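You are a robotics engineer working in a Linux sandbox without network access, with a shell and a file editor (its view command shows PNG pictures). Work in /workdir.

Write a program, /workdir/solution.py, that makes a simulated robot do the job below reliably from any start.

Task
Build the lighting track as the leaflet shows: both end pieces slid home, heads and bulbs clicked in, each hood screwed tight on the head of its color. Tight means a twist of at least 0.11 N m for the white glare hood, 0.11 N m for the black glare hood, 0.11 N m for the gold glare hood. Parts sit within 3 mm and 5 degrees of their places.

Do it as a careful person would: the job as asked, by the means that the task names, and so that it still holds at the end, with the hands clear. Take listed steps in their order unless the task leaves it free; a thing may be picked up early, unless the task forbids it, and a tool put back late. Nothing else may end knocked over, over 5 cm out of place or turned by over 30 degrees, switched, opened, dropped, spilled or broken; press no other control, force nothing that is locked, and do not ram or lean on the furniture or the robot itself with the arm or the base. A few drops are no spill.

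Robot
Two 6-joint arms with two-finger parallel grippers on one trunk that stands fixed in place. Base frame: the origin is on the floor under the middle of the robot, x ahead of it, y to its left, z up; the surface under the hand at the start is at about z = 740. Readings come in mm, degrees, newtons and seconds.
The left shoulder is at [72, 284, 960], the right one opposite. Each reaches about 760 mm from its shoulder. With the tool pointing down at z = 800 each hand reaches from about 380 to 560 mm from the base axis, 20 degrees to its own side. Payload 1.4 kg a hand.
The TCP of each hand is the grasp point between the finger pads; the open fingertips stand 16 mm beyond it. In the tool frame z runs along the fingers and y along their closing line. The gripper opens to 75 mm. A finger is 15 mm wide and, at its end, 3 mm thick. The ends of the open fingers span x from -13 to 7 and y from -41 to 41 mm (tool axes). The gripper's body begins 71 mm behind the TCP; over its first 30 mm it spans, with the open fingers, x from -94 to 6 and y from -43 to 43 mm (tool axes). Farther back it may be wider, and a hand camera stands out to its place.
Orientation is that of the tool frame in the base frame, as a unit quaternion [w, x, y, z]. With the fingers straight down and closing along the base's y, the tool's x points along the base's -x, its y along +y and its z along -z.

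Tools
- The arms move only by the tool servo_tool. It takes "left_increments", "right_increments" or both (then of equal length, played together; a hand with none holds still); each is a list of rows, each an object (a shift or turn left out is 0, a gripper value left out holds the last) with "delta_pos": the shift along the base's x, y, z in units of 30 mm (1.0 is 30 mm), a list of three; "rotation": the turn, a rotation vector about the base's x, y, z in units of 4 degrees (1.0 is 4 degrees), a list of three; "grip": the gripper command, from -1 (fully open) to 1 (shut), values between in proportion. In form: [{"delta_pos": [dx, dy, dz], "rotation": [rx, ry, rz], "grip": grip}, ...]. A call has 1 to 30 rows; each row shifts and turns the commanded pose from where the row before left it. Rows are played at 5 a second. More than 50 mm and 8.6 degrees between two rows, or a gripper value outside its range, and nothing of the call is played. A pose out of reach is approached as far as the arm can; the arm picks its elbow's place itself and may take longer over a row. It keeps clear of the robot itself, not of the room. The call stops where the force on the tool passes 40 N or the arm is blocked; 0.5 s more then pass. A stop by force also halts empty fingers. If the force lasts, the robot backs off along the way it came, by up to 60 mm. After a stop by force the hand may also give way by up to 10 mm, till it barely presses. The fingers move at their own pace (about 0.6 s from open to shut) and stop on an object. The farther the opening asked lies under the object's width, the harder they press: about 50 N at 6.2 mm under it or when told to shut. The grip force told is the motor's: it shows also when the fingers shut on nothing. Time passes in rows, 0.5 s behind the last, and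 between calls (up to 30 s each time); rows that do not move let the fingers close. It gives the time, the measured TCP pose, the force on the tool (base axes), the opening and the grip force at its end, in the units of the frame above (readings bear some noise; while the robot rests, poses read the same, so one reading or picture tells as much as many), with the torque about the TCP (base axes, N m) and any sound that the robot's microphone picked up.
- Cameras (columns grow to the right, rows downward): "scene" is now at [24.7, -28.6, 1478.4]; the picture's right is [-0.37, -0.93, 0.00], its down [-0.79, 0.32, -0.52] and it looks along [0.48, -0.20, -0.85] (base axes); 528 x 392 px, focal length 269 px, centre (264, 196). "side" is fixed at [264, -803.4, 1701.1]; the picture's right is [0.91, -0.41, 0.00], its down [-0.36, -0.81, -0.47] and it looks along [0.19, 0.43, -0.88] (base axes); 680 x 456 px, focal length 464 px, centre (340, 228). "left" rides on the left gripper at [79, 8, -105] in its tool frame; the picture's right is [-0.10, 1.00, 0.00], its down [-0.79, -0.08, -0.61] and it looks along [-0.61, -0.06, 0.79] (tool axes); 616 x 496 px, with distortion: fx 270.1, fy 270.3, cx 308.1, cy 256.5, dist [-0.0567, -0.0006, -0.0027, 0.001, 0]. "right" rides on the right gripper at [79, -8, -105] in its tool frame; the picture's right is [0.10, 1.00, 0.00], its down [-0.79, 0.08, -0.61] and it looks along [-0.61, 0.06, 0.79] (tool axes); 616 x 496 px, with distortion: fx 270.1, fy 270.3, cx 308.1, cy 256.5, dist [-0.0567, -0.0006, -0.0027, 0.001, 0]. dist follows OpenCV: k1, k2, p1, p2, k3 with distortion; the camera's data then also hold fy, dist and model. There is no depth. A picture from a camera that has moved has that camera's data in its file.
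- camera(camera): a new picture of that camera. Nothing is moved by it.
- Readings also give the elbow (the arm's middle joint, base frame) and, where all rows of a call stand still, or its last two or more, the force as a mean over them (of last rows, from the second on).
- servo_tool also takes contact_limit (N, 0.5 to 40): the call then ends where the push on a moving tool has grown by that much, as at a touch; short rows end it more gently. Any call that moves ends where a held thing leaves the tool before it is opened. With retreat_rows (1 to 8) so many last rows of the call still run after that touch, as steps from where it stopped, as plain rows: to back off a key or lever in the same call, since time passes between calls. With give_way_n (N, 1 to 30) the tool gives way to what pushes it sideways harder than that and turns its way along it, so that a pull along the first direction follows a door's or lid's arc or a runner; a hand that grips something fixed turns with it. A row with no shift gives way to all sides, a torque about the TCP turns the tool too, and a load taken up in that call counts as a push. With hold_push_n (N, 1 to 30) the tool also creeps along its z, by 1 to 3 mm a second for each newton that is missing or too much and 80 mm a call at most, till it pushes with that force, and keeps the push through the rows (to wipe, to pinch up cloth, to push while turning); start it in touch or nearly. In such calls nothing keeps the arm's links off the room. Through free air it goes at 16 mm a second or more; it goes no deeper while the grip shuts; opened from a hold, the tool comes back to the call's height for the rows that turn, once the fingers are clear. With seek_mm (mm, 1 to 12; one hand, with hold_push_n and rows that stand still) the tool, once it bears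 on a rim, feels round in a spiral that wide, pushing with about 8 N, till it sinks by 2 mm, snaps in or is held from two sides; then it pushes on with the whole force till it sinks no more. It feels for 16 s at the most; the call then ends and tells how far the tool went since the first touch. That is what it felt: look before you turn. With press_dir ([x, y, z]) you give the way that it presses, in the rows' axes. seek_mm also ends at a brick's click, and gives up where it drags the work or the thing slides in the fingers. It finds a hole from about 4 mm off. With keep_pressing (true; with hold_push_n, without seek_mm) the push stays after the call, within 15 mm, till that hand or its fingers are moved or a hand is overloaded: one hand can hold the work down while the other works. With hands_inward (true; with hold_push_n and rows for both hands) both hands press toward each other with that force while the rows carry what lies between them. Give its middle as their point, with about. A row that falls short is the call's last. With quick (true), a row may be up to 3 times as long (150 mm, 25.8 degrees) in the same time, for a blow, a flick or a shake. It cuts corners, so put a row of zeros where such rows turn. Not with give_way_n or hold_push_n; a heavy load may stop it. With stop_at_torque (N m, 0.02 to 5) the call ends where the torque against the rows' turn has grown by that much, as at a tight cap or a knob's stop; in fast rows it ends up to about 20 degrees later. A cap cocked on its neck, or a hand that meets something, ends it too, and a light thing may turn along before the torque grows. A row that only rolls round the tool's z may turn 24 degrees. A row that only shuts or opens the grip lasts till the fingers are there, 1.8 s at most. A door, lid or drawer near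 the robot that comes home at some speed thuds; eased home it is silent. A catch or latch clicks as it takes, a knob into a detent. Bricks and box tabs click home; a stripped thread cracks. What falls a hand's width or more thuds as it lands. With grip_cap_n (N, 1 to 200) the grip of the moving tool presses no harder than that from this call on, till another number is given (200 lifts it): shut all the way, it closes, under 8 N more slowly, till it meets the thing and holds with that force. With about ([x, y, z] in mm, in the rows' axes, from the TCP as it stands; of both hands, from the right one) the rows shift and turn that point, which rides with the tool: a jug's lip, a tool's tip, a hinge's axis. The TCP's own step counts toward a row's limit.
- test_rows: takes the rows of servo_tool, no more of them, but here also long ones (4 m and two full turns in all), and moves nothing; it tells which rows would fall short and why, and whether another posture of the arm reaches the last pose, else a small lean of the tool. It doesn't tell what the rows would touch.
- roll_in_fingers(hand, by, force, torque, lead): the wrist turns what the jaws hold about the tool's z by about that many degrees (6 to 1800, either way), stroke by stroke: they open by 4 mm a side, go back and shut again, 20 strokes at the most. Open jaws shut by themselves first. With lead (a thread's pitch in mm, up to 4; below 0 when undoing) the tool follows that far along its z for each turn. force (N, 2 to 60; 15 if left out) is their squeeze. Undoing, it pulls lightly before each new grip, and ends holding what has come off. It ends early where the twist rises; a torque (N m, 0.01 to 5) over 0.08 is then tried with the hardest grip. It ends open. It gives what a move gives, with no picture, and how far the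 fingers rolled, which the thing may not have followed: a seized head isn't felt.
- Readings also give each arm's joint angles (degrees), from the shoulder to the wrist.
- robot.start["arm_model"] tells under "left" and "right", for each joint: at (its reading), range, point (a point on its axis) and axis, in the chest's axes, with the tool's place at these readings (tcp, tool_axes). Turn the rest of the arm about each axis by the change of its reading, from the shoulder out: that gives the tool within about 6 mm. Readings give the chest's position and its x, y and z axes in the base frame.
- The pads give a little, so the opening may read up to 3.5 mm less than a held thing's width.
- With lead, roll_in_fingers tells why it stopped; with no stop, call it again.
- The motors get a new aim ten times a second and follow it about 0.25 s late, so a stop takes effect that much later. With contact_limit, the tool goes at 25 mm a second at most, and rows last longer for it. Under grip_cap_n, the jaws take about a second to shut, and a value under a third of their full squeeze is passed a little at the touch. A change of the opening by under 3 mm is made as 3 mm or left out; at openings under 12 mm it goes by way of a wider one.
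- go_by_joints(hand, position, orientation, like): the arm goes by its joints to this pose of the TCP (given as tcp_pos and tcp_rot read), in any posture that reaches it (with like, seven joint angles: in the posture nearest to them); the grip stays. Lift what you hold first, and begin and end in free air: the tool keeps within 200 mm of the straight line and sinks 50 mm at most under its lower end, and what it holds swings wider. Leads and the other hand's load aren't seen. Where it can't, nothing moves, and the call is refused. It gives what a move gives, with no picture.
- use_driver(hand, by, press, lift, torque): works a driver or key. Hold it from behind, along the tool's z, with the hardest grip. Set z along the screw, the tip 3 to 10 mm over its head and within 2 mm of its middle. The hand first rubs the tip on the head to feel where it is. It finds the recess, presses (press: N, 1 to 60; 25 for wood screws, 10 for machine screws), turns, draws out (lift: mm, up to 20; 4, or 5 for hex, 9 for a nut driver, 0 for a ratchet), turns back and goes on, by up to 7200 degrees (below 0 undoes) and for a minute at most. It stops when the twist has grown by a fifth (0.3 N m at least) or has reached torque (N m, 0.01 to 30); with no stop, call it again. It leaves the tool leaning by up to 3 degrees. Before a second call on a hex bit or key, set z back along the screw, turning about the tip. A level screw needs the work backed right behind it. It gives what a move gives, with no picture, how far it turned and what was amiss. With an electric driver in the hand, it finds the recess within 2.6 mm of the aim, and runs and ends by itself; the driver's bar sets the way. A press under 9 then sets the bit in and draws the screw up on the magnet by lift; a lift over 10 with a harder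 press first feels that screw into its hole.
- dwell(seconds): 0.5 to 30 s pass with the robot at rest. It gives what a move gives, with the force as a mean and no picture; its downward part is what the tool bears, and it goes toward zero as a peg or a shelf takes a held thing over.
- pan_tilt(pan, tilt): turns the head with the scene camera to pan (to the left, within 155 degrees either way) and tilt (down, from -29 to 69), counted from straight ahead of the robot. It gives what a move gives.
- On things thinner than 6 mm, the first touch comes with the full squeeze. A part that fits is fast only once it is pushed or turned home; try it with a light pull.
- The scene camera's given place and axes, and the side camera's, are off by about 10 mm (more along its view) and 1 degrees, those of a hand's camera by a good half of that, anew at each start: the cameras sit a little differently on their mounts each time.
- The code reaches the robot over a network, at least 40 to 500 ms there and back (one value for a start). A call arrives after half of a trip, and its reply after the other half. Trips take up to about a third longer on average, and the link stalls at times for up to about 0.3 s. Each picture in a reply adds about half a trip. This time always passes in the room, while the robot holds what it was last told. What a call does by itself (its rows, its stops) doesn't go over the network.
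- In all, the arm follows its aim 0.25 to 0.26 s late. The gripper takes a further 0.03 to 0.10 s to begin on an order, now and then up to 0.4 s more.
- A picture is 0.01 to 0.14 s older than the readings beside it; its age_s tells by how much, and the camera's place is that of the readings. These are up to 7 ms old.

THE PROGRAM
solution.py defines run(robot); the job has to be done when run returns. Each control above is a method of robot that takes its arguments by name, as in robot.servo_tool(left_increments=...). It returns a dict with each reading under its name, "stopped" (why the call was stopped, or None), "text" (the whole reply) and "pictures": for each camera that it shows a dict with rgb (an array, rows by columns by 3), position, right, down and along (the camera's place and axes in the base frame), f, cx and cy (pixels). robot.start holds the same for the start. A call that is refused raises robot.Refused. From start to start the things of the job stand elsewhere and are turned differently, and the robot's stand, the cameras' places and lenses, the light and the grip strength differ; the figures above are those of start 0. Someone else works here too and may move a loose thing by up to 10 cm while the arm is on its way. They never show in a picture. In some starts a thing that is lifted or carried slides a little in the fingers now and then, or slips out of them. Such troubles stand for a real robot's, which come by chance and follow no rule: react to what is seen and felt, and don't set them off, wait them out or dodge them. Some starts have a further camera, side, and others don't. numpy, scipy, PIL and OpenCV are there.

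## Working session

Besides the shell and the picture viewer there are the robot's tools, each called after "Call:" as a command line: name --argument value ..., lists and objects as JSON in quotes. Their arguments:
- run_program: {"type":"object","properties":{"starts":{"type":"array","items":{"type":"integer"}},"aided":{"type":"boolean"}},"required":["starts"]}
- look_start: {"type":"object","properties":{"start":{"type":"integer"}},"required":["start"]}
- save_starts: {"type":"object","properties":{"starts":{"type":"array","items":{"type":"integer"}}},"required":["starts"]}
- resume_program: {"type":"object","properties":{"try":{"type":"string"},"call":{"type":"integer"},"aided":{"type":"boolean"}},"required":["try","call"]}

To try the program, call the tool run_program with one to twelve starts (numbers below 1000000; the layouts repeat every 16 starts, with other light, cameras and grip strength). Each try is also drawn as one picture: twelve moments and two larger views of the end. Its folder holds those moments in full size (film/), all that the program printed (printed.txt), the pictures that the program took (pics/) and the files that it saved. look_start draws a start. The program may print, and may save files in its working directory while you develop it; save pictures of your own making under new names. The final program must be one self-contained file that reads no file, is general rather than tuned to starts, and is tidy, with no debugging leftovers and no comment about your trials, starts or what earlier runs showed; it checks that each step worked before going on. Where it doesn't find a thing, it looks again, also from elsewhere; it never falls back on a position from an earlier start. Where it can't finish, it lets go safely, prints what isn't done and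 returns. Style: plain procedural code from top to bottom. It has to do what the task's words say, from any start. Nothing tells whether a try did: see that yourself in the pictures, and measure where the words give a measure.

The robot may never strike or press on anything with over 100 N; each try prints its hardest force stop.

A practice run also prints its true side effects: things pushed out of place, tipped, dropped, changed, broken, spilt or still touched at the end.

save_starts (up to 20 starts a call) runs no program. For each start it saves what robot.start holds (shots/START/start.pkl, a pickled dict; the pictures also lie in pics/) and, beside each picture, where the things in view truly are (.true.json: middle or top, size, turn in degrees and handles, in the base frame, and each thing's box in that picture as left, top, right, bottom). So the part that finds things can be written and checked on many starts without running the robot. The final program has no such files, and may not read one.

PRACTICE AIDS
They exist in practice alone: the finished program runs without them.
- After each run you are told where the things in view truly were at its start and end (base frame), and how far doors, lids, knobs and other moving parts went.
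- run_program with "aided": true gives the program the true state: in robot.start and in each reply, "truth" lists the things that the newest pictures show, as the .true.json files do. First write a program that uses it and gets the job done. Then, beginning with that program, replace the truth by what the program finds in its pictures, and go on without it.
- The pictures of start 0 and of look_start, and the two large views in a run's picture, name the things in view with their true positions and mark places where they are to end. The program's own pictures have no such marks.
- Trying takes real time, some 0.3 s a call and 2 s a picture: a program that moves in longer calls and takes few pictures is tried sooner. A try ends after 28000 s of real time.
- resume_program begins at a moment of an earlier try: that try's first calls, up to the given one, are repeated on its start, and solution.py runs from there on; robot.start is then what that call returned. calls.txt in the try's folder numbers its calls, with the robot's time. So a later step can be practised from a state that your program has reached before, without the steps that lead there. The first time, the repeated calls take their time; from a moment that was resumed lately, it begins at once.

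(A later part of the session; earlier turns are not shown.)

```bash
cd /workdir; ls; cmp solution.py solution_039.py && echo same; diff -rq src src_039; wc -l src/*
```

```text
__pycache__
dev
pics
runs
shots
solution.py
solution_035.py
solution_037.py
solution_039.py
src
src_026
src_027
src_028
src_029
src_032
src_033
src_034
src_035
src_037
src_039
start0
same
Files src/s05_motion.py and src_039/s05_motion.py differ
Files src/s06_survey.py and src_039/s06_survey.py differ
Files src/s07_finding.py and src_039/s07_finding.py differ
Files src/s09_handling.py and src_039/s09_handling.py differ
Files src/s10_fitting.py and src_039/s10_fitting.py differ
Files src/s11_job.py and src_039/s11_job.py differ
   226 src/s01_geometry.py
   168 src/s02_shapes.py
   257 src/s03_vision.py
   127 src/s04_calibration.py
   349 src/s05_motion.py
   176 src/s06_survey.py
   210 src/s07_finding.py
   347 src/s08_planning.py
   286 src/s09_handling.py
   225 src/s10_fitting.py
   146 src/s11_job.py
  2517 total
```

```bash
cd /workdir; cat src/s11_job.py; cat dev/devlog.py; cat dev/build.sh; cat dev/full.py; cat dev/e15.py
```

```text
# ---------------------------------------------------------------- the job

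def survey(robot):
    """Calibrates both arms and finds every thing on the table."""
    begin(robot)
    views = [view for hand in HANDS for view in calibrate(hand)]
    find_leaflet(views)
    search(views)
    bulbs = [t for t in THINGS.values() if t['kind'] == 'bulb' and t['T'] is not None]
    for bulb, T in zip(bulbs, sorted((t['T'] for t in bulbs), key=lambda T: -T[1, 3])):
        bulb['T'] = T


def shun(thing, leg):
    """Makes grasps like the one that has just failed less welcome."""
    table = grasps(thing)
    alike = length(between(leg['grasp'], table['alike'][:, None] @ table['poses'])[..., 3:]) < 25
    thing['shunned'] = thing['shunned'] + 3 * alike * (np.array(HANDS) == leg['hand'])[:, None, None]


def free_hands():
    """Gets the hands empty and away from the work, after a step that went wrong."""
    for hand in HANDS:
        thing = ARM[hand]['load']
        if thing:
            thing['T'] = tool_of(hand) @ ARM[hand]['hold']
        if thing and not caught(thing):
            relax(hand)
            back_off(hand)
            measure_hold(hand, look(hand))
            put_down(hand)
        elif thing or arm_room(hand, joints_of(hand)[None])[0, 0] < 15:
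            relax(hand)
            let_go(hand)


def find_again(thing):
    """Looks for a part that has got lost: first at its place, if it was near that, and then all over the table."""
    if 'last' in thing and length((thing['last'] - place(home_of(thing)))[:2]) < 40:
        for view in look_further(place(home_of(thing))[None], np.ones(1), 0):
            thing['T'] = home_of(thing)
            sits_home(view, thing, 0.6)
    if thing['T'] is None:
        search([])
    if thing['T'] is None:
        raise Setback(f'the {thing["name"]} is not to be seen')


def riders(head):
    """The bulb and the hood, as far as they are fitted to a head."""
    return [t for t in THINGS.values() if t.get('base') is head and t['fitted']]


def still_home(head):
    """Whether a fitted head is seen in the track, at the first look or the second."""
    for _ in range(2):
        head['T'] = home_of(head)
        views = look_further(place(head['T'])[None], np.ones(1), 0)
        if all(sits_home(view, head) or head['T'] is not None and entered(head) for view in views):
            head.update(T=home_of(head), fitted=True)
            return True
    return False


def check_heads(thing):
    """Looks at all fitted heads after a pop, and at the one under a part that keeps failing."""
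    doubted = THINGS.values() if 'pop' in ROBOT['heard'] else [thing['base']] * (thing['setbacks'] in (3, 6))
    ROBOT['heard'] = ''
    loose = [t for t in doubted if t['kind'] == 'head' and t['fitted'] and not still_home(t)]
    for head in loose:
        head['fitted'] = False
        for rider in riders(head):
            rider['T'] = None
    if loose:
        raise Setback(f'the {loose[0]["name"]} has come out of the track')


def recall_riders(head):
    """Counts on what a head carried before it was fitted anew; the topmost of that is to be tried once more."""
    for rider in riders(head):
        rider['T'] = home_of(rider)
    for rider in riders(head)[-1:]:
        lose(rider)


def advance(thing):
    """Does the next thing that brings the part nearer to being fitted."""
    free_hands()
    check_heads(thing)
    for part in missing_things():
        if part is thing or 'last' in part:
            find_again(part)
    part, leg = next_leg(thing)
    note('leg', part['name'], leg['hand'], leg['cost'], 'drag' if 'step' in leg else leg['rest'] is not None, leg['opening'], angle_between((part['T'] @ leg['grasp'])[:3, 2], [0, 0, -1]))
    if 'step' in leg:
        return drag(part, leg)
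    try:
        take_hold(part, leg)
        if leg['rest'] is None:
            fit(leg['hand'], part)
            recall_riders(part)
        else:
            back_off(leg['hand'])
            check_hold(leg['hand'])
            put_down(leg['hand'], leg['rest'])
    except Setback:
        shun(part, leg)
        raise


def undone():
    return [THINGS[name] for name in STEPS if not THINGS[name]['fitted']]


def build():
    """Goes on with the first part that is not fitted, until none is left or one has cost too many moves or setbacks."""
    while undone():
        thing = undone()[0]
        if thing['moves'] == 20 or thing['setbacks'] == 9:
            raise Setback(f'the {thing["name"]} could not be fitted')
        thing['moves'] += 1
        try:
            advance(thing)
        except TROUBLES as setback:
            print(f'Trying again: {setback}.')
            thing['setbacks'] += 1


def clear_hands():
    for step in [free_hands] + [lambda hand=hand: park(hand) for hand in HANDS]:
        try:
            step()
        except TROUBLES as setback:
            print(f'While clearing the hands: {setback}.')


def run(robot):
    try:
        survey(robot)
        build()
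    except TROUBLES as setback:
        print(f'Giving up: {setback}.')
    clear_hands()
    print('Not done: ' + ', '.join(t['name'] for t in undone()) + '.' if undone() else 'The lighting track is built.')


# ---- development logging
import pickle, time, os
LOG = []; VIEWS = []; BASE_CALLS = [0]; NOTES = []; LAST_PICTURE = [None]; FOLDER = ['.']
_command = command
def command(name, **arguments):
    reply = _command(name, **arguments)
    LOG.append(pickle.dumps((name, arguments, {k: v for k, v in reply.items() if k != 'pictures'})))
    if name == 'camera': LAST_PICTURE[0] = reply['pictures'][arguments['camera']]
    return reply
_look = look
def look(hand):
    v = _look(hand)
    v['call'] = BASE_CALLS[0] + len(LOG); v['poses'] = {n: (t['T'], t['fitted']) for n, t in THINGS.items()}
    v['load'] = ARM[hand]['load'] and ARM[hand]['load']['name']; v['hold'] = ARM[hand]['hold']; v['pinch'] = ARM[hand].get('pinch'); v['truth'] = ROBOT['reading'].get('truth')
    VIEWS.append(slim(v)); return v
def slim(view):
    v = {k: v for k, v in view.items() if k not in ('smooth', 'tones', 'zone', 'rgb', 'inside', 'clear')}
    p = dict(LAST_PICTURE[0]); p['rgb'] = cv2.imencode('.png', np.ascontiguousarray(p['rgb']))[1]
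    with open('views.bin', 'ab') as f: v['at'] = f.tell(); pickle.dump(p, f)
    return v
def fat(v):
    if 'smooth' not in v:
        if 'png' in v: v['smooth'] = cv2.GaussianBlur(cv2.imdecode(v['png'], 1) * np.int16(SHADES), (0, 0), 0.7)
        else:
            with open(FOLDER[0] + '/views.bin', 'rb') as f: f.seek(v['at']); p = pickle.load(f)
            p['rgb'] = cv2.imdecode(p['rgb'], 1); v['smooth'] = make_view(p, v['camera'])['smooth']
        v['rgb'] = (v['smooth'] // SHADES).astype(np.uint8); v['inside'] = SCENE['lens', v['camera']]['inside']; mask_gripper(v)
    return v
def state():
    things = {n: {k: v for k, v in t.items() if k not in ('model', 'base')} for n, t in THINGS.items()}
    arms = {h: {**a, 'load': a.get('load') and a['load']['name']} for h, a in ARM.items()}
    return dict(things=things, arms=arms, SCENE=SCENE, TC=TABLE_COLOUR, call=BASE_CALLS[0] + len(LOG))
def checkpoint(name, **extra):
    pickle.dump({**state(), 'extra': extra}, open(f'ck_{name}.pkl', 'wb')); note('ck', name, ROBOT['reading']['time'])
def restore(robot, path):
    S = pickle.load(open(path, 'rb')) if isinstance(path, str) else path
    if robot: ROBOT.update(robot=robot, reading=robot.start, heard='')
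    THINGS.clear(); add_things()
    for n, t in S['things'].items(): THINGS[n].update({k: v for k, v in t.items() if k != 'seat'})
    for h, a in S['arms'].items(): ARM[h].update({'heard': '', 'force': NO_FORCE, **a}); ARM[h]['load'] = a['load'] and THINGS[a['load']]
    SCENE.update(S['SCENE']); TABLE_COLOUR.update(S['TC']); BASE_CALLS[0] = S['call']
    return S.get('extra')
def save_log():
    pickle.dump(dict(log=[pickle.loads(e) for e in LOG], views=VIEWS, state=state(), notes=NOTES), open('log.pkl', 'wb'))
def brief(reply, hand):
    t = reply['text']; lines = [l for l in t.split('\n') if not l.startswith(('left_', 'right_', 'chest', 'head pan', 'time', 'left joints', 'right joints'))]
    return f"w={reply[hand + '_width']} F={np.round(reply[hand + '_contact_force']).astype(int)} {reply['stopped'] or ''} " + ' '.join(lines)[:330]
np.set_printoptions(precision=1, suppress=True, linewidth=170)
def look_at(hand, point, direction, dist):
    n = 30000; d = unit(unit(direction) + RANDOM.normal(0, .25, (n, 3))); r = dist * RANDOM.uniform(.9, 1.8, n); eye = point + d * r[:, None]
    z = unit(-d + RANDOM.normal(0, .35, (n, 3))); x = unit(np.cross(z, RANDOM.normal(0, 1, (n, 3))))
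    cams = pose(np.stack([x, np.cross(z, x), z], -1), eye); tools = cams @ inverse(camera_mount(hand, ARM[hand]['errors']))
    q = joints_for(hand, tools); loc = apply(inverse(cams), point)
    ok = np.nonzero((joint_margin(q) > 4) & (abs(loc[:, 0] / loc[:, 2]) < .7) & (loc[:, 1] / loc[:, 2] > -.7) & (loc[:, 1] / loc[:, 2] < -.05) & (loc[:, 2] > 0))[0]
    ok = ok[arm_room(hand, q[ok])[:, 0] > 15]
    i = ok[np.argmin(angle_between(d[ok], direction) / 15 + r[ok] / dist * 2)]
    travel(hand, q[i]); return look(hand)
def note(*a):
    NOTES.append((BASE_CALLS[0] + len(LOG), *a))
    if VERBOSE[0]: print(' ', *[np.round(x, 1) if isinstance(x, (float, np.ndarray)) else x for x in a])
VERBOSE = [False]
def mark(thing, what, **extra):
    checkpoint(thing['name'].replace(' ', '') + '_' + what, **extra)

_print = print
def print(*a, **k):
    if a and isinstance(a[0], str) and a[0].startswith(('Trying', 'Giving', 'While')):
        note('setback', a[0]); _print(f'[{BASE_CALLS[0] + len(LOG)}]', a[0].replace('Trying again: ', ''))
    else: _print(*a, **k)
#!/bin/bash
# build.sh [extra files]
cd /workdir; cat src/s[0-9]*.py > solution.py; for f in "$@"; do cat dev/$f >> solution.py; done; python -m py_compile solution.py && wc -l solution.py
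_run = run
def run(robot):
    t0 = time.time()
    try:
        _run(robot)
    finally:
        save_log(); print(f'real {time.time() - t0:.0f} s, cpu {time.process_time():.0f} s, {len(VIEWS)} views')
_survey = survey
def survey(robot):
    _survey(robot); command('dwell', seconds=0.5); checkpoint('survey')
_install = install
def install(thing):
    _install(thing); checkpoint(thing['name'].replace(' ', '') + '_done')
_advance = advance
def advance(thing):
    try:
        _advance(thing)
    except Setback:
        raise
    except Exception:
        import traceback
        _print('BUG', traceback.format_exc()[-700:]); raise Setback('bug')
import faulthandler, resource
_FAULT = open('fault.txt', 'w'); faulthandler.enable(_FAULT)
_note = note
def note(*a):
    _note(*a)
    if a[0] in ('leg', 'ck', 'setback', 'stage'):
        _FAULT.write(f'{BASE_CALLS[0] + len(LOG)} {a[:3]} cpu {time.process_time():.0f} mem {resource.getrusage(0).ru_maxrss // 1024}\n'); _FAULT.flush()
_find_things = find_things
def find_things(views):
    note('stage', 'find_things', len(views)); _find_things(views); note('stage', 'found', len(missing_things()))
def run(robot):
    try:
        survey(robot); checkpoint('survey')
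        install(THINGS['power feed']); checkpoint('powerfeed_done')
        t = THINGS['end cap']
        for k in range(4):
            checkpoint(f'cap{k}')
            try: advance(t)
            except Setback as e: print(f'Trying again: {e}.')
            if t['fitted']: break
    finally:
        save_log()
        for n in NOTES:
            if n[1] in ('leg', 'down', 'flip', 'inspect'): _print(n[0], *[np.round(x, 2 if isinstance(x, float) else 0) if isinstance(x, (float, np.ndarray)) else x for x in n[1:]])
```

```bash
cd /workdir; cat src/s10_fitting.py; cat src/s09_handling.py
```

```text
# ---------------------------------------------------------------- fitting
# Here tool is always the pose of the tool that puts the held part home.

ON_BOARD = np.array([0, 0, -5.0])   # keeps an end piece down while it slides
SLIDES = [(0, 2), (0, 1.2), (1.8, 2.2), (-1.8, 2.2), (0, 3), (3.2, 2), (-3.2, 2)]   # aside, dip of the nose
TAPS = [(0, 0, 0), (0, 0, 0), (1.2, 0, 0), (-1.2, 0, 0), (0, 1.3, 0), (0, -1.3, 0), (0, 0, 4), (0, 0, -4)]   # along, across, turned
TIGHT = 0.27     # the twist (N m) that a hood is given: the 0.11 asked for, and a margin for the reading
THREAD = 1100.0  # a hood goes on by about this angle


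def way_left(hand, tool):
    """Where the tool stands, counted from the given pose."""
    return between(tool, loaded_tool(hand))[:3]


def relax(hand, force=0):
    """Stops bearing on the work, but for the force, so that the hand does not spring when it opens."""
    bear(hand, shift(0, 0, -0.5) @ loaded_tool(hand), [0, 0, -force])


def sliding_stance(thing, tool, short, aside=0.0, dip=2.0):
    """The tool's pose with an end piece on the board, so far short of home; its nose dips to clear the track's lip."""
    ahead = forward(thing)
    across = np.cross(UP, ahead)
    mouth = apply(THINGS['track']['T'], [0, -np.sign(ahead[1]) * TRACK_HALF, BOARD_TOP])
    return offset(aside * across - short * ahead - UP) @ turned_about(mouth, across * dip * min(1, short / 8)) @ tool


def slide(hand, thing, tool, forces, least, *manner):
    """Pushes an end piece along the board with each of the forces, steering as it goes. Gives how far short of home it is then."""
    ahead, trim = forward(thing), np.zeros(6)
    for force in forces:
        stance = sliding_stance(thing, tool, max(-way_left(hand, tool) @ ahead - 6, least), *manner)
        bear(hand, nudged(stance, trim), ON_BOARD + force * ahead)
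        miss = between(stance, loaded_tool(hand)) * np.r_[abs(np.cross(UP, ahead)), 1, 1, 1]
        trim = np.clip(trim - 0.5 * miss, -3, 3) * bool(manner)
        note('slide', force, between(tool, loaded_tool(hand)))
    return -way_left(hand, tool) @ ahead


def enter_track(hand, thing, home, tool):
    """Sets an end piece on the board and slides its tongue into the track. Gives the tool's pose, aimed anew if need be."""
    for manner in SLIDES:
        aimed = hang_at(hand, shift(0, 0, 3.5) @ sliding_stance(thing, tool, 19, *manner))
        bear(hand, shift(0, 0, -4.5) @ aimed, NO_FORCE)
        note('land', manner, between(tool, loaded_tool(hand)))
        if slide(hand, thing, tool, (2, 3, 4, 5, 7), 6, *manner) < RIM[thing['kind']] - 3.5:
            return tool
        bear(hand, shift(0, 0, 2) @ sliding_stance(thing, tool, 22), NO_FORCE)
        move_straight(hand, offset(way_in(thing)[0]) @ tool, 5)
        tool = aim(hand, home)
    raise Setback(f'the {thing["name"]} does not enter the track')


def enter_from_above(hand, thing, home, tool):
    """Sets the part down lightly at one spot after another until it sinks in. Gives the tool's pose, aimed anew if need be."""
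    rim = RIM[thing['kind']]
    for x, y, yaw in np.multiply(TAPS, 1.8 if thing['kind'] == 'hood' else 1):
        aimed = hang_at(hand, home @ shift(x, y, rim + 1.5) @ rz(yaw) @ inverse(home) @ tool)
        bear(hand, shift(0, 0, -3.5) @ aimed, NO_FORCE)
        bear(hand, shift(0, 0, -5) @ aimed, [0, 0, -5])
        note('tap', way_left(hand, tool))
        if thing['kind'] == 'head' and rim - 3 < way_left(hand, tool)[2] < rim - 0.8:   # its tongue is a tight fit
            bear(hand, shift(0, 0, -7) @ aimed, [0, 0, -9])
            note('tap2', way_left(hand, tool))
        if way_left(hand, tool)[2] < rim - (2.5 if thing['kind'] == 'head' else 3.2):
            return tool
        bear(hand, shift(0, 0, 8) @ aimed, NO_FORCE)
        tool = aim(hand, home)
    raise Setback(f'the {thing["name"]} does not go in')


def press_down(hand, tool, most):
    """Presses the held part down, harder as long as it resists, up to the most force. Tells whether it clicked."""
    trim, force, height = np.zeros(6), 3, way_left(hand, tool)[2]
    while force <= most and 'snap' not in ROBOT['heard']:
        bear(hand, shift(0, 0, max(height - 3, -1)) @ nudged(tool, trim), [0, 0, -force])
        miss = between(tool, loaded_tool(hand))
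        note('press', force, miss, ROBOT['heard'])
        if length(miss[:2]) > 6 or miss[2] < -6:
            break
        force += 0 if height - miss[2] > 2 else 3
        trim, height = np.clip(trim - 0.5 * miss * [1, 1, 0, 1, 1, 1], -4, 4), miss[2]
    return 'snap' in ROBOT['heard']


def ease_off(hand, tool):
    """Relaxes over a part that is home. If it or the head under it has popped out, presses it in anew and relaxes less."""
    relax(hand)
    for force in (2.5, 5):
        if 'pop' in ROBOT['heard']:
            ROBOT['heard'] = ''
            if not press_down(hand, tool, 30):
                ROBOT['heard'] = 'pop'
            relax(hand, force)


def holds_fast(hand):
    """Tries the held part with a light pull."""
    relax(hand)
    start = tool_of(hand)
    bear(hand, shift(0, 0, 4) @ start, [0, 0, 3])
    return way_left(hand, start)[2] < 2.5


def stroke_range(hand, thing, stance):
    """The angles about a hood's axis between which the hand can turn it, keeping clear of the joints' limits if it may."""
    angles = np.arange(-150, 151, 5.0)
    tools = stance(angles)
    margin, spare = joint_margin(joints_for(hand, tools)), room(tools, hand_points(hand, OPEN), obstacles_but(thing))
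    for least, enough in ((11, 70), (6, 25)):
        blocked = angles[(margin < least) | (spare < 4)]
        low, high = max([*blocked[blocked < 0], -155]) + 5, min([*blocked[blocked > 0], 155]) - 5
        if high - low >= enough:
            low = max(low, min(-75, high - 150))
            return low, min(high, low + 150)
    raise Setback(f'there is no room to turn the {thing["name"]}')


def screw(hand, thing, tool):
    """Turns a hood on stroke by stroke, in small steps toward the end. Tells whether it got tight."""
    arm = ARM[hand]
    axis = place(tool @ arm['hold'])
    sweep = length((place(arm_frames(hand, joints_of(hand))[3]) - axis)[:2])
    pace = np.clip(np.degrees(8 / sweep), 2, 7)

    def stance(angle):
        return shift(0, 0, 2.5) @ turned_about(axis, np.multiply.outer(angle, UP)) @ tool

    def arc(start, end):
        swing = abs(np.diff(joints_for(hand, stance(np.linspace(start, end, 9)))[:, :5], axis=0)).max() * 8
        return stance(np.linspace(start, end, int(max(abs(end - start) / pace, swing / 4.5)) + 2))

    low, high = stroke_range(hand, thing, stance)
    thing['T'] = tool_of(hand) @ arm['hold']
    arm.update(load=None, hold=None)
    angle, twists, most = 0.0, [0.1, 0.1], thing['turned'] + THREAD + 400
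    while thing['turned'] < most:
        if angle <= low or 'pop' in ROBOT['heard']:
            ease_off(hand, shift(0, 0, -2.5) @ stance(angle))
            if 'pop' in ROBOT['heard']:
                return False
            set_grip(hand, OPEN)
            play(hand, joints_for(hand, arc(angle, high)[1:]))
            settle(hand, stance(high), 1.5)
            set_grip(hand, 0)
            angle = high
        if not 52 < width_of(hand) < 62:
            raise Setback(f'the {thing["name"]} is not between the fingers')
        idle = np.median(twists[:25])
        near_end = thing['turned'] > THREAD - 120
        step = 2.5 if max(twists[-2:]) > idle + 0.1 or near_end and len(twists) < 5 else 8 if near_end else 40
        end = max(angle - step, low)
        twists.append(bear_along(hand, arc(angle, end), [0, 0, -4])[hand + '_ft_torque'][2])
        thing['turned'], angle = thing['turned'] + angle - end, end
        note('twist', thing['turned'], twists[-1], between(stance(angle), tool_of(hand)))
        if twists[-1] > idle + TIGHT:
            bear(hand, shift(0, 0, -2.5) @ stance(angle + 2.5), [0, 0, -10])
            return True
    return False


def fit(hand, thing):
    """Takes the held part home, lets go and looks whether it sits as it should."""
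    kind, resumed = thing['kind'], entered(thing)
    if resumed:
        home = nearest_home(thing)
        tool = aim(hand, home)
    else:
        back_off(hand)
        check_hold(hand)
        home, tool = line_up(hand, thing)
        thing['turned'] = 0.0
    if 'pop' in ROBOT['heard']:
        raise Setback('something has come loose')
    ROBOT['heard'] = ''
    if not resumed:
        mark(thing, 'lined', hand=hand, home=home, tool=tool)
        tool = (enter_track if kind in END_PIECES else enter_from_above)(hand, thing, home, tool)
    if kind in END_PIECES:
        fast = slide(hand, thing, tool, (10, 14, 18, 22, 10, 3), 0) < 7
        aside = way_left(hand, tool) * abs(np.cross(UP, forward(thing)))
        slide(hand, thing, offset(aside) @ tool, (3,), 0)   # so that the hand does not spring sideways when it opens
    elif kind == 'hood':
        press_down(hand, tool, 21 if thing['turned'] else 6)
        if way_left(hand, tool)[2] > 10:
            raise Setback(f'the {thing["name"]} does not come down to its thread')
        if not resumed and angle_between(tool[:3, 2], np.negative(UP)) > 22:
            return take_anew(hand, thing)
        fast = screw(hand, thing, tool)
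    else:
        fast = press_down(hand, tool, 30) or holds_fast(hand)
        if not fast and not resumed:
            raise Setback(f'the {thing["name"]} does not click in')
    if kind not in END_PIECES:
        ease_off(hand, loaded_tool(hand))
    let_go(hand)
    fast = fast and 'pop' not in ROBOT['heard']
    if not (sits_home(look(hand), thing, slack=1.1 if kind in END_PIECES and not resumed else 1.8) and fast):
        raise Setback(f'the {thing["name"]} is not fast in its place')
    thing.update(T=home_of(thing), fitted=True)


def take_anew(hand, thing):
    """Leaves a hood standing on its thread, so that it can be taken again with the hand more upright."""
    relax(hand)
    let_go(hand)
    thing.update(T=shift(0, 0, 4.5) @ home_of(thing), shunned=0.0)


def sits_home(view, thing, least=0.4, slack=1.8):
    """Corrects the pose of a part at its place from a close view. Tells whether it is home, but for the slack."""
    home, seen, back = nearest_home(thing), local_shift(view, thing), -forward(thing)
    starts = [seen @ offset(short * back) @ home for short in np.arange(0, RIM[thing['kind']], 3)]
    fits = [fit_edges(view, thing['model'], T, T, spring(3, 3, 3, 3, 3, 3), known_things(thing), (5, 4, 3, 2, 2)) for T in starts]
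    best = max(fits, key=lambda fit: fit['support'] - 0.004 * length(between(starts[0], fit['T'])[:3]))
    miss = between(starts[0], best['T'])
    note('seat', best['support'], best['count'], miss)
    if best['support'] < least:
        lose(thing)
        return False
    thing['T'] = inverse(seen) @ best['T']
    return miss[:3] @ back < slack and length(miss[:3]) < 3 and length(miss[3:]) < 4.5 and abs(miss[5]) < 3


# ---------------------------------------------------------------- handling

def lose(thing):
    thing.update(last=place(thing['T']), T=None, fitted=False)


def close_fit(view, thing, T, stiffness, others, reach=14):
    """Fits one thing to a close view, from about the pose T."""
    maps = loose_evidence(view, others)
    starts = [T, match(view, maps, thing['model'], T[None], reach, detail=70)[0][0]]
    fit = max((fit_edges(view, thing['model'], start, T, stiffness, others, (7, 5, 4, 3, 2)) for start in starts), key=lambda f: f['support'])
    total, telling, _ = agreement(view, maps, thing['model'], fit['T'])
    fit['purity'] = total / max(telling, 50)
    return fit


def wrong_way_round(view, T):
    """Whether the end that a hood shows is not the one that the pose T would have it show; its top has the wider rim."""
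    height = apply(inverse(T), place(view['T']))[2]
    spots = apply(T, np.multiply.outer(np.arange(20.2, 27, 0.4), apply(rz(np.arange(0, 360, 3)), [1, 0, 0])) + [0, 0, 23 * np.sign(height)])
    pixels = project(view, spots)[0]
    across = unit(np.gradient(pixels[0], axis=0))[:, ::-1] * [1, -1]
    plain = in_sight(view, spots).all(0) & (abs(((pixels[-1] - pixels[0]) * across).sum(1)) > 4)
    shades = np.log(cv2.remap(view['smooth'], pixels.astype(np.float32), None, cv2.INTER_LINEAR) / SHADES + 8) * plain[:, None]
    slopes = length(np.diff(shades, axis=0).reshape(len(shades) - 1, -1, 6, 3).mean(2)).sum(1)
    wide = (slopes[3:7].sum() + 0.02) / (slopes[10:14].sum() + 0.02)
    note('rim', height, plain.mean(), wide)
    return abs(height) > 35 and plain.mean() > 0.25 and (wide < 0.75 if height > 0 else wide > 2.2)


def inspect(hand, thing):
    """Looks at a lying part from close by and corrects its pose."""
    view, T, others = look(hand), thing['T'], known_things(thing)
    flat = np.allclose(levelled(thing, shift(0, 0, 1) @ T), T, atol=0.2)
    stiffness = spring(4, 4, 0.5, 0.1, 0.1, 5) if flat else spring(4, 4, 2, 3, 3, 4)
    fit = close_fit(view, thing, T, stiffness, others)
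    if thing['kind'] in END_PIECES and not entered(thing) and abs(T[2, 2]) > 0.9:
        turned_over = close_fit(view, thing, fit['T'] @ rx(180), stiffness, others)
        note('flip', fit['support'], turned_over['support'], T[2, 2])
        if turned_over['support'] > fit['support'] + 0.05 + 0.13 * T[2, 2]:
            fit = turned_over
    if fit['support'] < 0.6 and not entered(thing):
        starts = nudged(T, RANDOM.normal(0, 8, (16, 6)) * [0, 0, 0, 1, 1, 1])
        wider = max((close_fit(view, thing, start, spring(6, 6, 4, 8, 8, 8), others, 24) for start in starts), key=lambda f: f['support'])
        if wider['support'] > max(fit['support'] + 0.12, 0.6):
            fit = {**wider, 'T': levelled(thing, wider['T'])}
    note('inspect', thing['name'], fit['support'], fit['purity'], between(T, fit['T']))
    likely = fit['purity'] > 0.4 or entered(thing) or length(place(fit['T']) - place(T)) < 4
    if fit['support'] < (0.4 if likely else 0.6):
        lose(thing)
        raise Setback(f'the {thing["name"]} is not where it was')
    if thing['kind'] == 'hood' and not entered(thing) and wrong_way_round(view, fit['T']):
        return fit['T'] @ rx(180)
    return fit['T']


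def squared(hand, hold):
    """The hold nearest to the given one that the pads allow."""
    kind, middle = ARM[hand]['load']['kind'], ARM[hand]['pinch']
    yaw = np.degrees(np.arctan2(-hold[1, 0], hold[1, 1]))
    flat_sided = kind in END_PIECES or kind == 'head' and middle[2] < -14
    endwise = kind == 'head' and abs(hold[1, 2]) > 0.8
    pinch = offset(middle) @ (rx(90 * np.sign(hold[1, 2])) if endwise else rz(90 * round(yaw / 90) if flat_sided else yaw))
    frame = hold @ pinch
    return offset(place(frame) * [1, 0, 1]) @ ry(np.degrees(np.arctan2(frame[0, 2], frame[2, 2]))) @ inverse(pinch)


def measure_hold(hand, view):
    """Measures how the part sits between the fingers, where it may have slid, pivoted or spun. Gives the fit's support."""
    arm = ARM[hand]
    thing, tool, hold = arm['load'], view['tool'], squared(hand, arm['hold'])
    axes = np.kron(np.eye(2), tool[:3, :3])
    stiffness = axes @ spring(3, 0.5, 3, 0.4, 5, 0.4) @ axes.T
    thing['T'] = tool @ hold
    covers = [dict(model=gripper_model(view['width']), T=tool)] + [thing['base']] * bool(entered(thing))
    bare = {**view, 'clear': view['inside']}

    def best_fits(holds, reaches):
        starts = [tool @ squared(hand, start) for start in holds]
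        fits = [fit_edges(bare, thing['model'], T, T, stiffness, covers, reaches) for T in starts]
        changes = between(tool @ hold, np.array([fit['T'] for fit in fits]))
        marks = [fit['closeness'] for fit in fits] - 0.003 * length(changes[:, :3]) - 0.003 * length(changes[:, 3:])
        return [fits[i] for i in np.argsort(-marks)[:3]]

    def best_slide(x, z, pivot):
        rough = best_fits(shift(x, 0, PAD + z) @ ry(pivot) @ shift(0, 0, -PAD) @ hold, (8, 5, 3))
        spins = rz(np.arange(-12, 13, 3) if thing['kind'] == 'head' else [0])
        return best_fits(np.concatenate([inverse(tool) @ fit['T'] @ spins for fit in rough]), (4, 3, 2.5, 2, 2))[0]

    fit = best_slide(*grid((0, -5, 5), (0, -4, 4, 9), (0, -8, 8, -16, 16, -25, 25)))
    for pivots in (np.arange(-40, 41, 10), np.r_[-80:-49:10, 50:81:10]):
        if fit['support'] < 0.55:
            wider = best_slide(*grid(np.arange(-18, 19, 6), np.arange(-6, 25, 6), pivots))
            fit = wider if wider['support'] > fit['support'] + 0.15 else fit
    if thing['kind'] in END_PIECES:   # they are too small to show a slight pivot
        kept = fit_edges(bare, thing['model'], tool @ hold, tool @ hold, spring(3, 3, 3, 0.1, 0.1, 0.1), covers)
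        fit = kept if kept['closeness'] > fit['closeness'] - 0.08 else fit
    thing['T'], arm['hold'] = fit['T'], inverse(tool) @ fit['T']
    return fit['support']


def reach_for(thing, leg):
    """Brings the fingers to a part, looking at it twice on the way."""
    hand = leg['hand']
    set_grip(hand, leg['opening'])
    travel(hand, joints_for(hand, hover(thing['T'] @ leg['grasp'])))
    for short in (0.45, 0):
        thing['T'] = inspect(hand, thing)
        tool = thing['T'] @ leg['grasp']
        possible = stance_costs(hand, tool[None], leg['opening'], obstacles_but(thing), need=-3)[0] < np.inf
        if not (possible or entered(thing)) or length(between(tool_of(hand), tool)[3:]) > 45:
            raise Setback(f'the {thing["name"]} cannot be taken as planned')
        move_straight(hand, nudged(tool, short * between(tool, hover(tool))), 9)
    settle(hand, tool, 1.5)
    if length(place(tool_of(hand)) - place(tool)) > 2.5:
        hang_at(hand, tool, 2.5)
    note('reach', between(tool, tool_of(hand)))
    if length(place(tool_of(hand)) - place(tool)) > 4:
        raise Setback(f'the fingers do not get to the {thing["name"]}')


def drag(thing, leg):
    """Draws a part over the table by bearing on it with the shut fingertips."""
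    reach_for(thing, leg)
    hand, step = leg['hand'], leg['step']
    start = shift(0, 0, -TOUCH - 1) @ thing['T'] @ leg['grasp']
    bear(hand, start, [0, 0, -4])
    bear_along(hand, offset(np.linspace(0, 1, int(length(step) / 3))[:, None] * step) @ start, [0, 0, -4] + 2 * unit(step))
    note('drag', step, place(loaded_tool(hand)) - place(start))
    thing.update(T=offset((place(loaded_tool(hand)) - place(start)) * [1, 1, 0]) @ thing['T'], shunned=0.0)
    relax(hand)
    back_off(hand)
    thing['T'] = levelled(thing, inspect(hand, thing))


def take_hold(thing, leg):
    """Closes the fingers on a part."""
    reach_for(thing, leg)
    hand = leg['hand']
    hold = inverse(tool_of(hand)) @ thing['T']
    set_grip(hand, 0)
    if not -7 < width_of(hand) - leg['width'] < 4:
        set_grip(hand, leg['opening'])
        back_off(hand)
        raise Setback(f'the fingers missed the {thing["name"]}')
    ARM[hand].update(load=thing, pinch=apply(leg['grasp'], [0, 0, PAD]), span=width_of(hand))
    ARM[hand]['hold'] = squared(hand, hold)


def back_off(hand):
    """Draws the hand straight away from the work, by the way that the arm and the things around it allow."""
    tool = tool_of(hand)
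    steps = np.multiply.outer((1, 0.6, 0.3), [place(hover(tool)) - place(tool), [0, 0, HOVER], -HOVER * tool[:3, 2]]).reshape(-1, 3)
    steps = steps[joint_margin(joints_for(hand, offset(steps) @ tool)) > 1.5]
    if len(steps):
        tools = (offset(np.multiply.outer(np.linspace(0.2, 1, 6), steps)) @ tool).reshape(-1, 4, 4)
        bodies = [(tools, hand_points(hand, width_of(hand)))] + links_at(hand, joints_for(hand, tools))
        spare = np.min([room(*body, obstacles_but(ARM[hand]['load'])).reshape(6, -1) for body in bodies], (0, 1))
        note('back', spare)
        move_straight(hand, offset(steps[np.argmax(np.minimum(spare, 3) - np.arange(len(steps)))]) @ tool, 10)


def check_hold(hand):
    """Looks at the held part to see how it sits in the fingers. Gives the view."""
    view, arm = look(hand), ARM[hand]
    thing, before = arm['load'], arm['hold']
    support = measure_hold(hand, view)
    note('hold', support)
    if support < 0.4 or length(between(before, arm['hold'])[3:]) > 45:
        raise Setback(f'the {thing["name"]} sits badly in the fingers')
    if thing['kind'] == 'hood' and not entered(thing) and wrong_way_round(view, thing['T']):
        arm.update(hold=arm['hold'] @ rx(180), pinch=apply(rx(180), arm['pinch']))
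        raise Setback(f'the {thing["name"]} is the wrong way round')
    return view


def local_shift(view, thing):
    """How far off a part's place appears in a close view, going by what carries it; as a pose to put before its home."""
    origin = place(home_of(thing))
    carriers = [t for t in known_things(thing) if t['kind'] == 'track' or t['fitted'] and length((place(t['T']) - origin)[:2]) < 15]
    seen = [visible_edges(view, t['model'], t['T'], known_things(t)) for t in carriers]
    points, normals = (np.vstack([edges[key] for edges in seen]) for key in ('X', 'normal'))
    near, stiffness, fits = length(points - origin) < 170, spring(2.5, 2.5, 2, 0.3, 0.3, 0.3), []
    for step in np.stack(grid(*[(0, -2.5, 2.5)] * 3, 0, 0, 0), -1):
        for reach in (5, 3, 2, 2):
            X = apply(nudged(offset(origin), step), points[near] - origin)
            pixels, depth = project(view, X)
            H, b, hits = edge_equations(view, dict(X=X, pixels=pixels, depth=depth, normal=normals[near]), reach, origin)
            step = step + np.linalg.solve(H + stiffness, b - stiffness @ step)
        fits.append((hits[2] - 0.3 * step[:3] @ step[:3], step))
    return nudged(offset(origin), max(fits, key=lambda fit: fit[0])[1]) @ offset(-origin)


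def aim(hand, home):
    """Looks at the held part and its place together. Gives the tool's pose that puts the part home."""
    return local_shift(check_hold(hand), ARM[hand]['load']) @ home @ inverse(ARM[hand]['hold'])


def line_up(hand, thing):
    """Brings the held part before its place. Gives its home pose and the tool's pose that puts it there."""
    way, homes = way_in(thing), home_of(thing) @ grasps(thing)['alike']
    tools = homes @ inverse(ARM[hand]['hold'])
    costs = stance_costs(hand, tools, opening_for(width_of(hand)), obstacles_but(thing), way, need=-1)
    costs += fitting_costs(hand, thing, tools)
    costs = with_strokes(costs) if thing['kind'] == 'hood' else costs
    if costs.min() == np.inf:
        raise Setback(f'the {thing["name"]} cannot be fitted as it is held')
    home = homes[costs.argmin()]
    travel(hand, joints_for(hand, offset(way[1]) @ home @ inverse(ARM[hand]['hold'])))
    tool = aim(hand, home)
    for _ in range(4):
        move_straight(hand, offset(way[0]) @ tool, 8)
        settle(hand, offset(way[0]) @ tool)
        tool = aim(hand, home)
        miss = between(offset(way[0]) @ tool, tool_of(hand))
        if length(miss[:3]) < 2 and length(miss[3:]) < 1.5:
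            break
    return home, tool


def let_go(hand):
    """Opens the fingers and backs the hand off."""
    arm = ARM[hand]
    if arm['load']:
        arm['load']['T'] = tool_of(hand) @ arm['hold']
    arm.update(load=None, hold=None)
    set_grip(hand, opening_for(width_of(hand)))
    back_off(hand)


def resting_costs(hand, rests):
    """The cost of setting the held part down in each of the poses."""
    tools = rests @ inverse(ARM[hand]['hold'])
    costs = stance_costs(hand, tools, opening_for(width_of(hand)), obstacles_but(ARM[hand]['load']), need=-1)
    return costs + length(place(tools) - place(tool_of(hand))) / 300


def rest_for(hand, planned):
    """The pose to set the held part down in: the planned one, else a steady one, else one that leaves it least far to tip."""
    thing = ARM[hand]['load']
    steady, alike = RESTS[thing['kind']][:STEADY_RESTS[thing['kind']]], grasps(thing)['alike']
    rests = free_places(thing, steady)
    rests = (np.concatenate([rests] if planned is None else [planned[None], rests])[:, None] @ alike).reshape(-1, 4, 4)
    costs = resting_costs(hand, rests)
    if planned is not None:
        costs += 10 * (np.arange(len(rests)) >= len(alike)) + angle_between(rests[:, :3, 2], planned[:3, 2]) / 20
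    elif thing['kind'] in ROUND:
        costs += angle_between(rests[:, :3, 2], UP) / 10
    if costs.min() == np.inf:
        rests = free_places(thing, ry(np.arange(-60, 61, 15)) @ DOWN @ pose(ARM[hand]['hold'][:3, :3], [0, 0, 0]))
        rests = np.concatenate([rests, shift(0, 0, 10) @ rests])
        tilt = abs(angle_between(rests[:, :3, 2], UP) - angle_between(steady[0][:3, 2], UP))
        costs = resting_costs(hand, rests) + tilt / 10 + rests[:, 2, 3] / 4
    if costs.min() == np.inf:
        raise Setback(f'there is no place for the {thing["name"]}')
    return rests[costs.argmin()]


def feel_down(hand, tool):
    """Comes in to the tool's pose step by step, but only until the held part meets the table."""
    for T in nudged(tool, np.linspace(0.9, 0, 13)[:, None] * between(tool, hover(tool))):
        stopped = bear(hand, T, NO_FORCE)['stopped']
        note('feel', between(T, tool_of(hand)), ROBOT['reading'][hand + '_contact_force'])
        if stopped or tool_of(hand)[2, 3] > T[2, 3] + 8:
            break
    relax(hand)


def put_down(hand, planned=None):
    """Sets the held part down in the planned pose or, failing that, on any free place."""
    thing, rest = ARM[hand]['load'], rest_for(hand, planned)
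    expected = rest @ inverse(ARM[hand]['hold'])
    travel(hand, joints_for(hand, hover(expected)))
    support = measure_hold(hand, look(hand))
    tool = rest @ inverse(ARM[hand]['hold'])
    note('down', support, between(expected, tool), angle_between(rest[:3, 2], UP))
    if support > 0.5 and length(between(expected, tool)[3:]) < 20:
        move_straight(hand, shift(0, 0, 6) @ tool, 12)
        move_straight(hand, tool, 3)
    else:
        feel_down(hand, expected)
    let_go(hand)
    thing.update(T=levelled(thing, thing['T']), shunned=0.0, lain=thing['lain'] + [rest if planned is None else planned])
    thing['T'] = levelled(thing, inspect(hand, thing))
```

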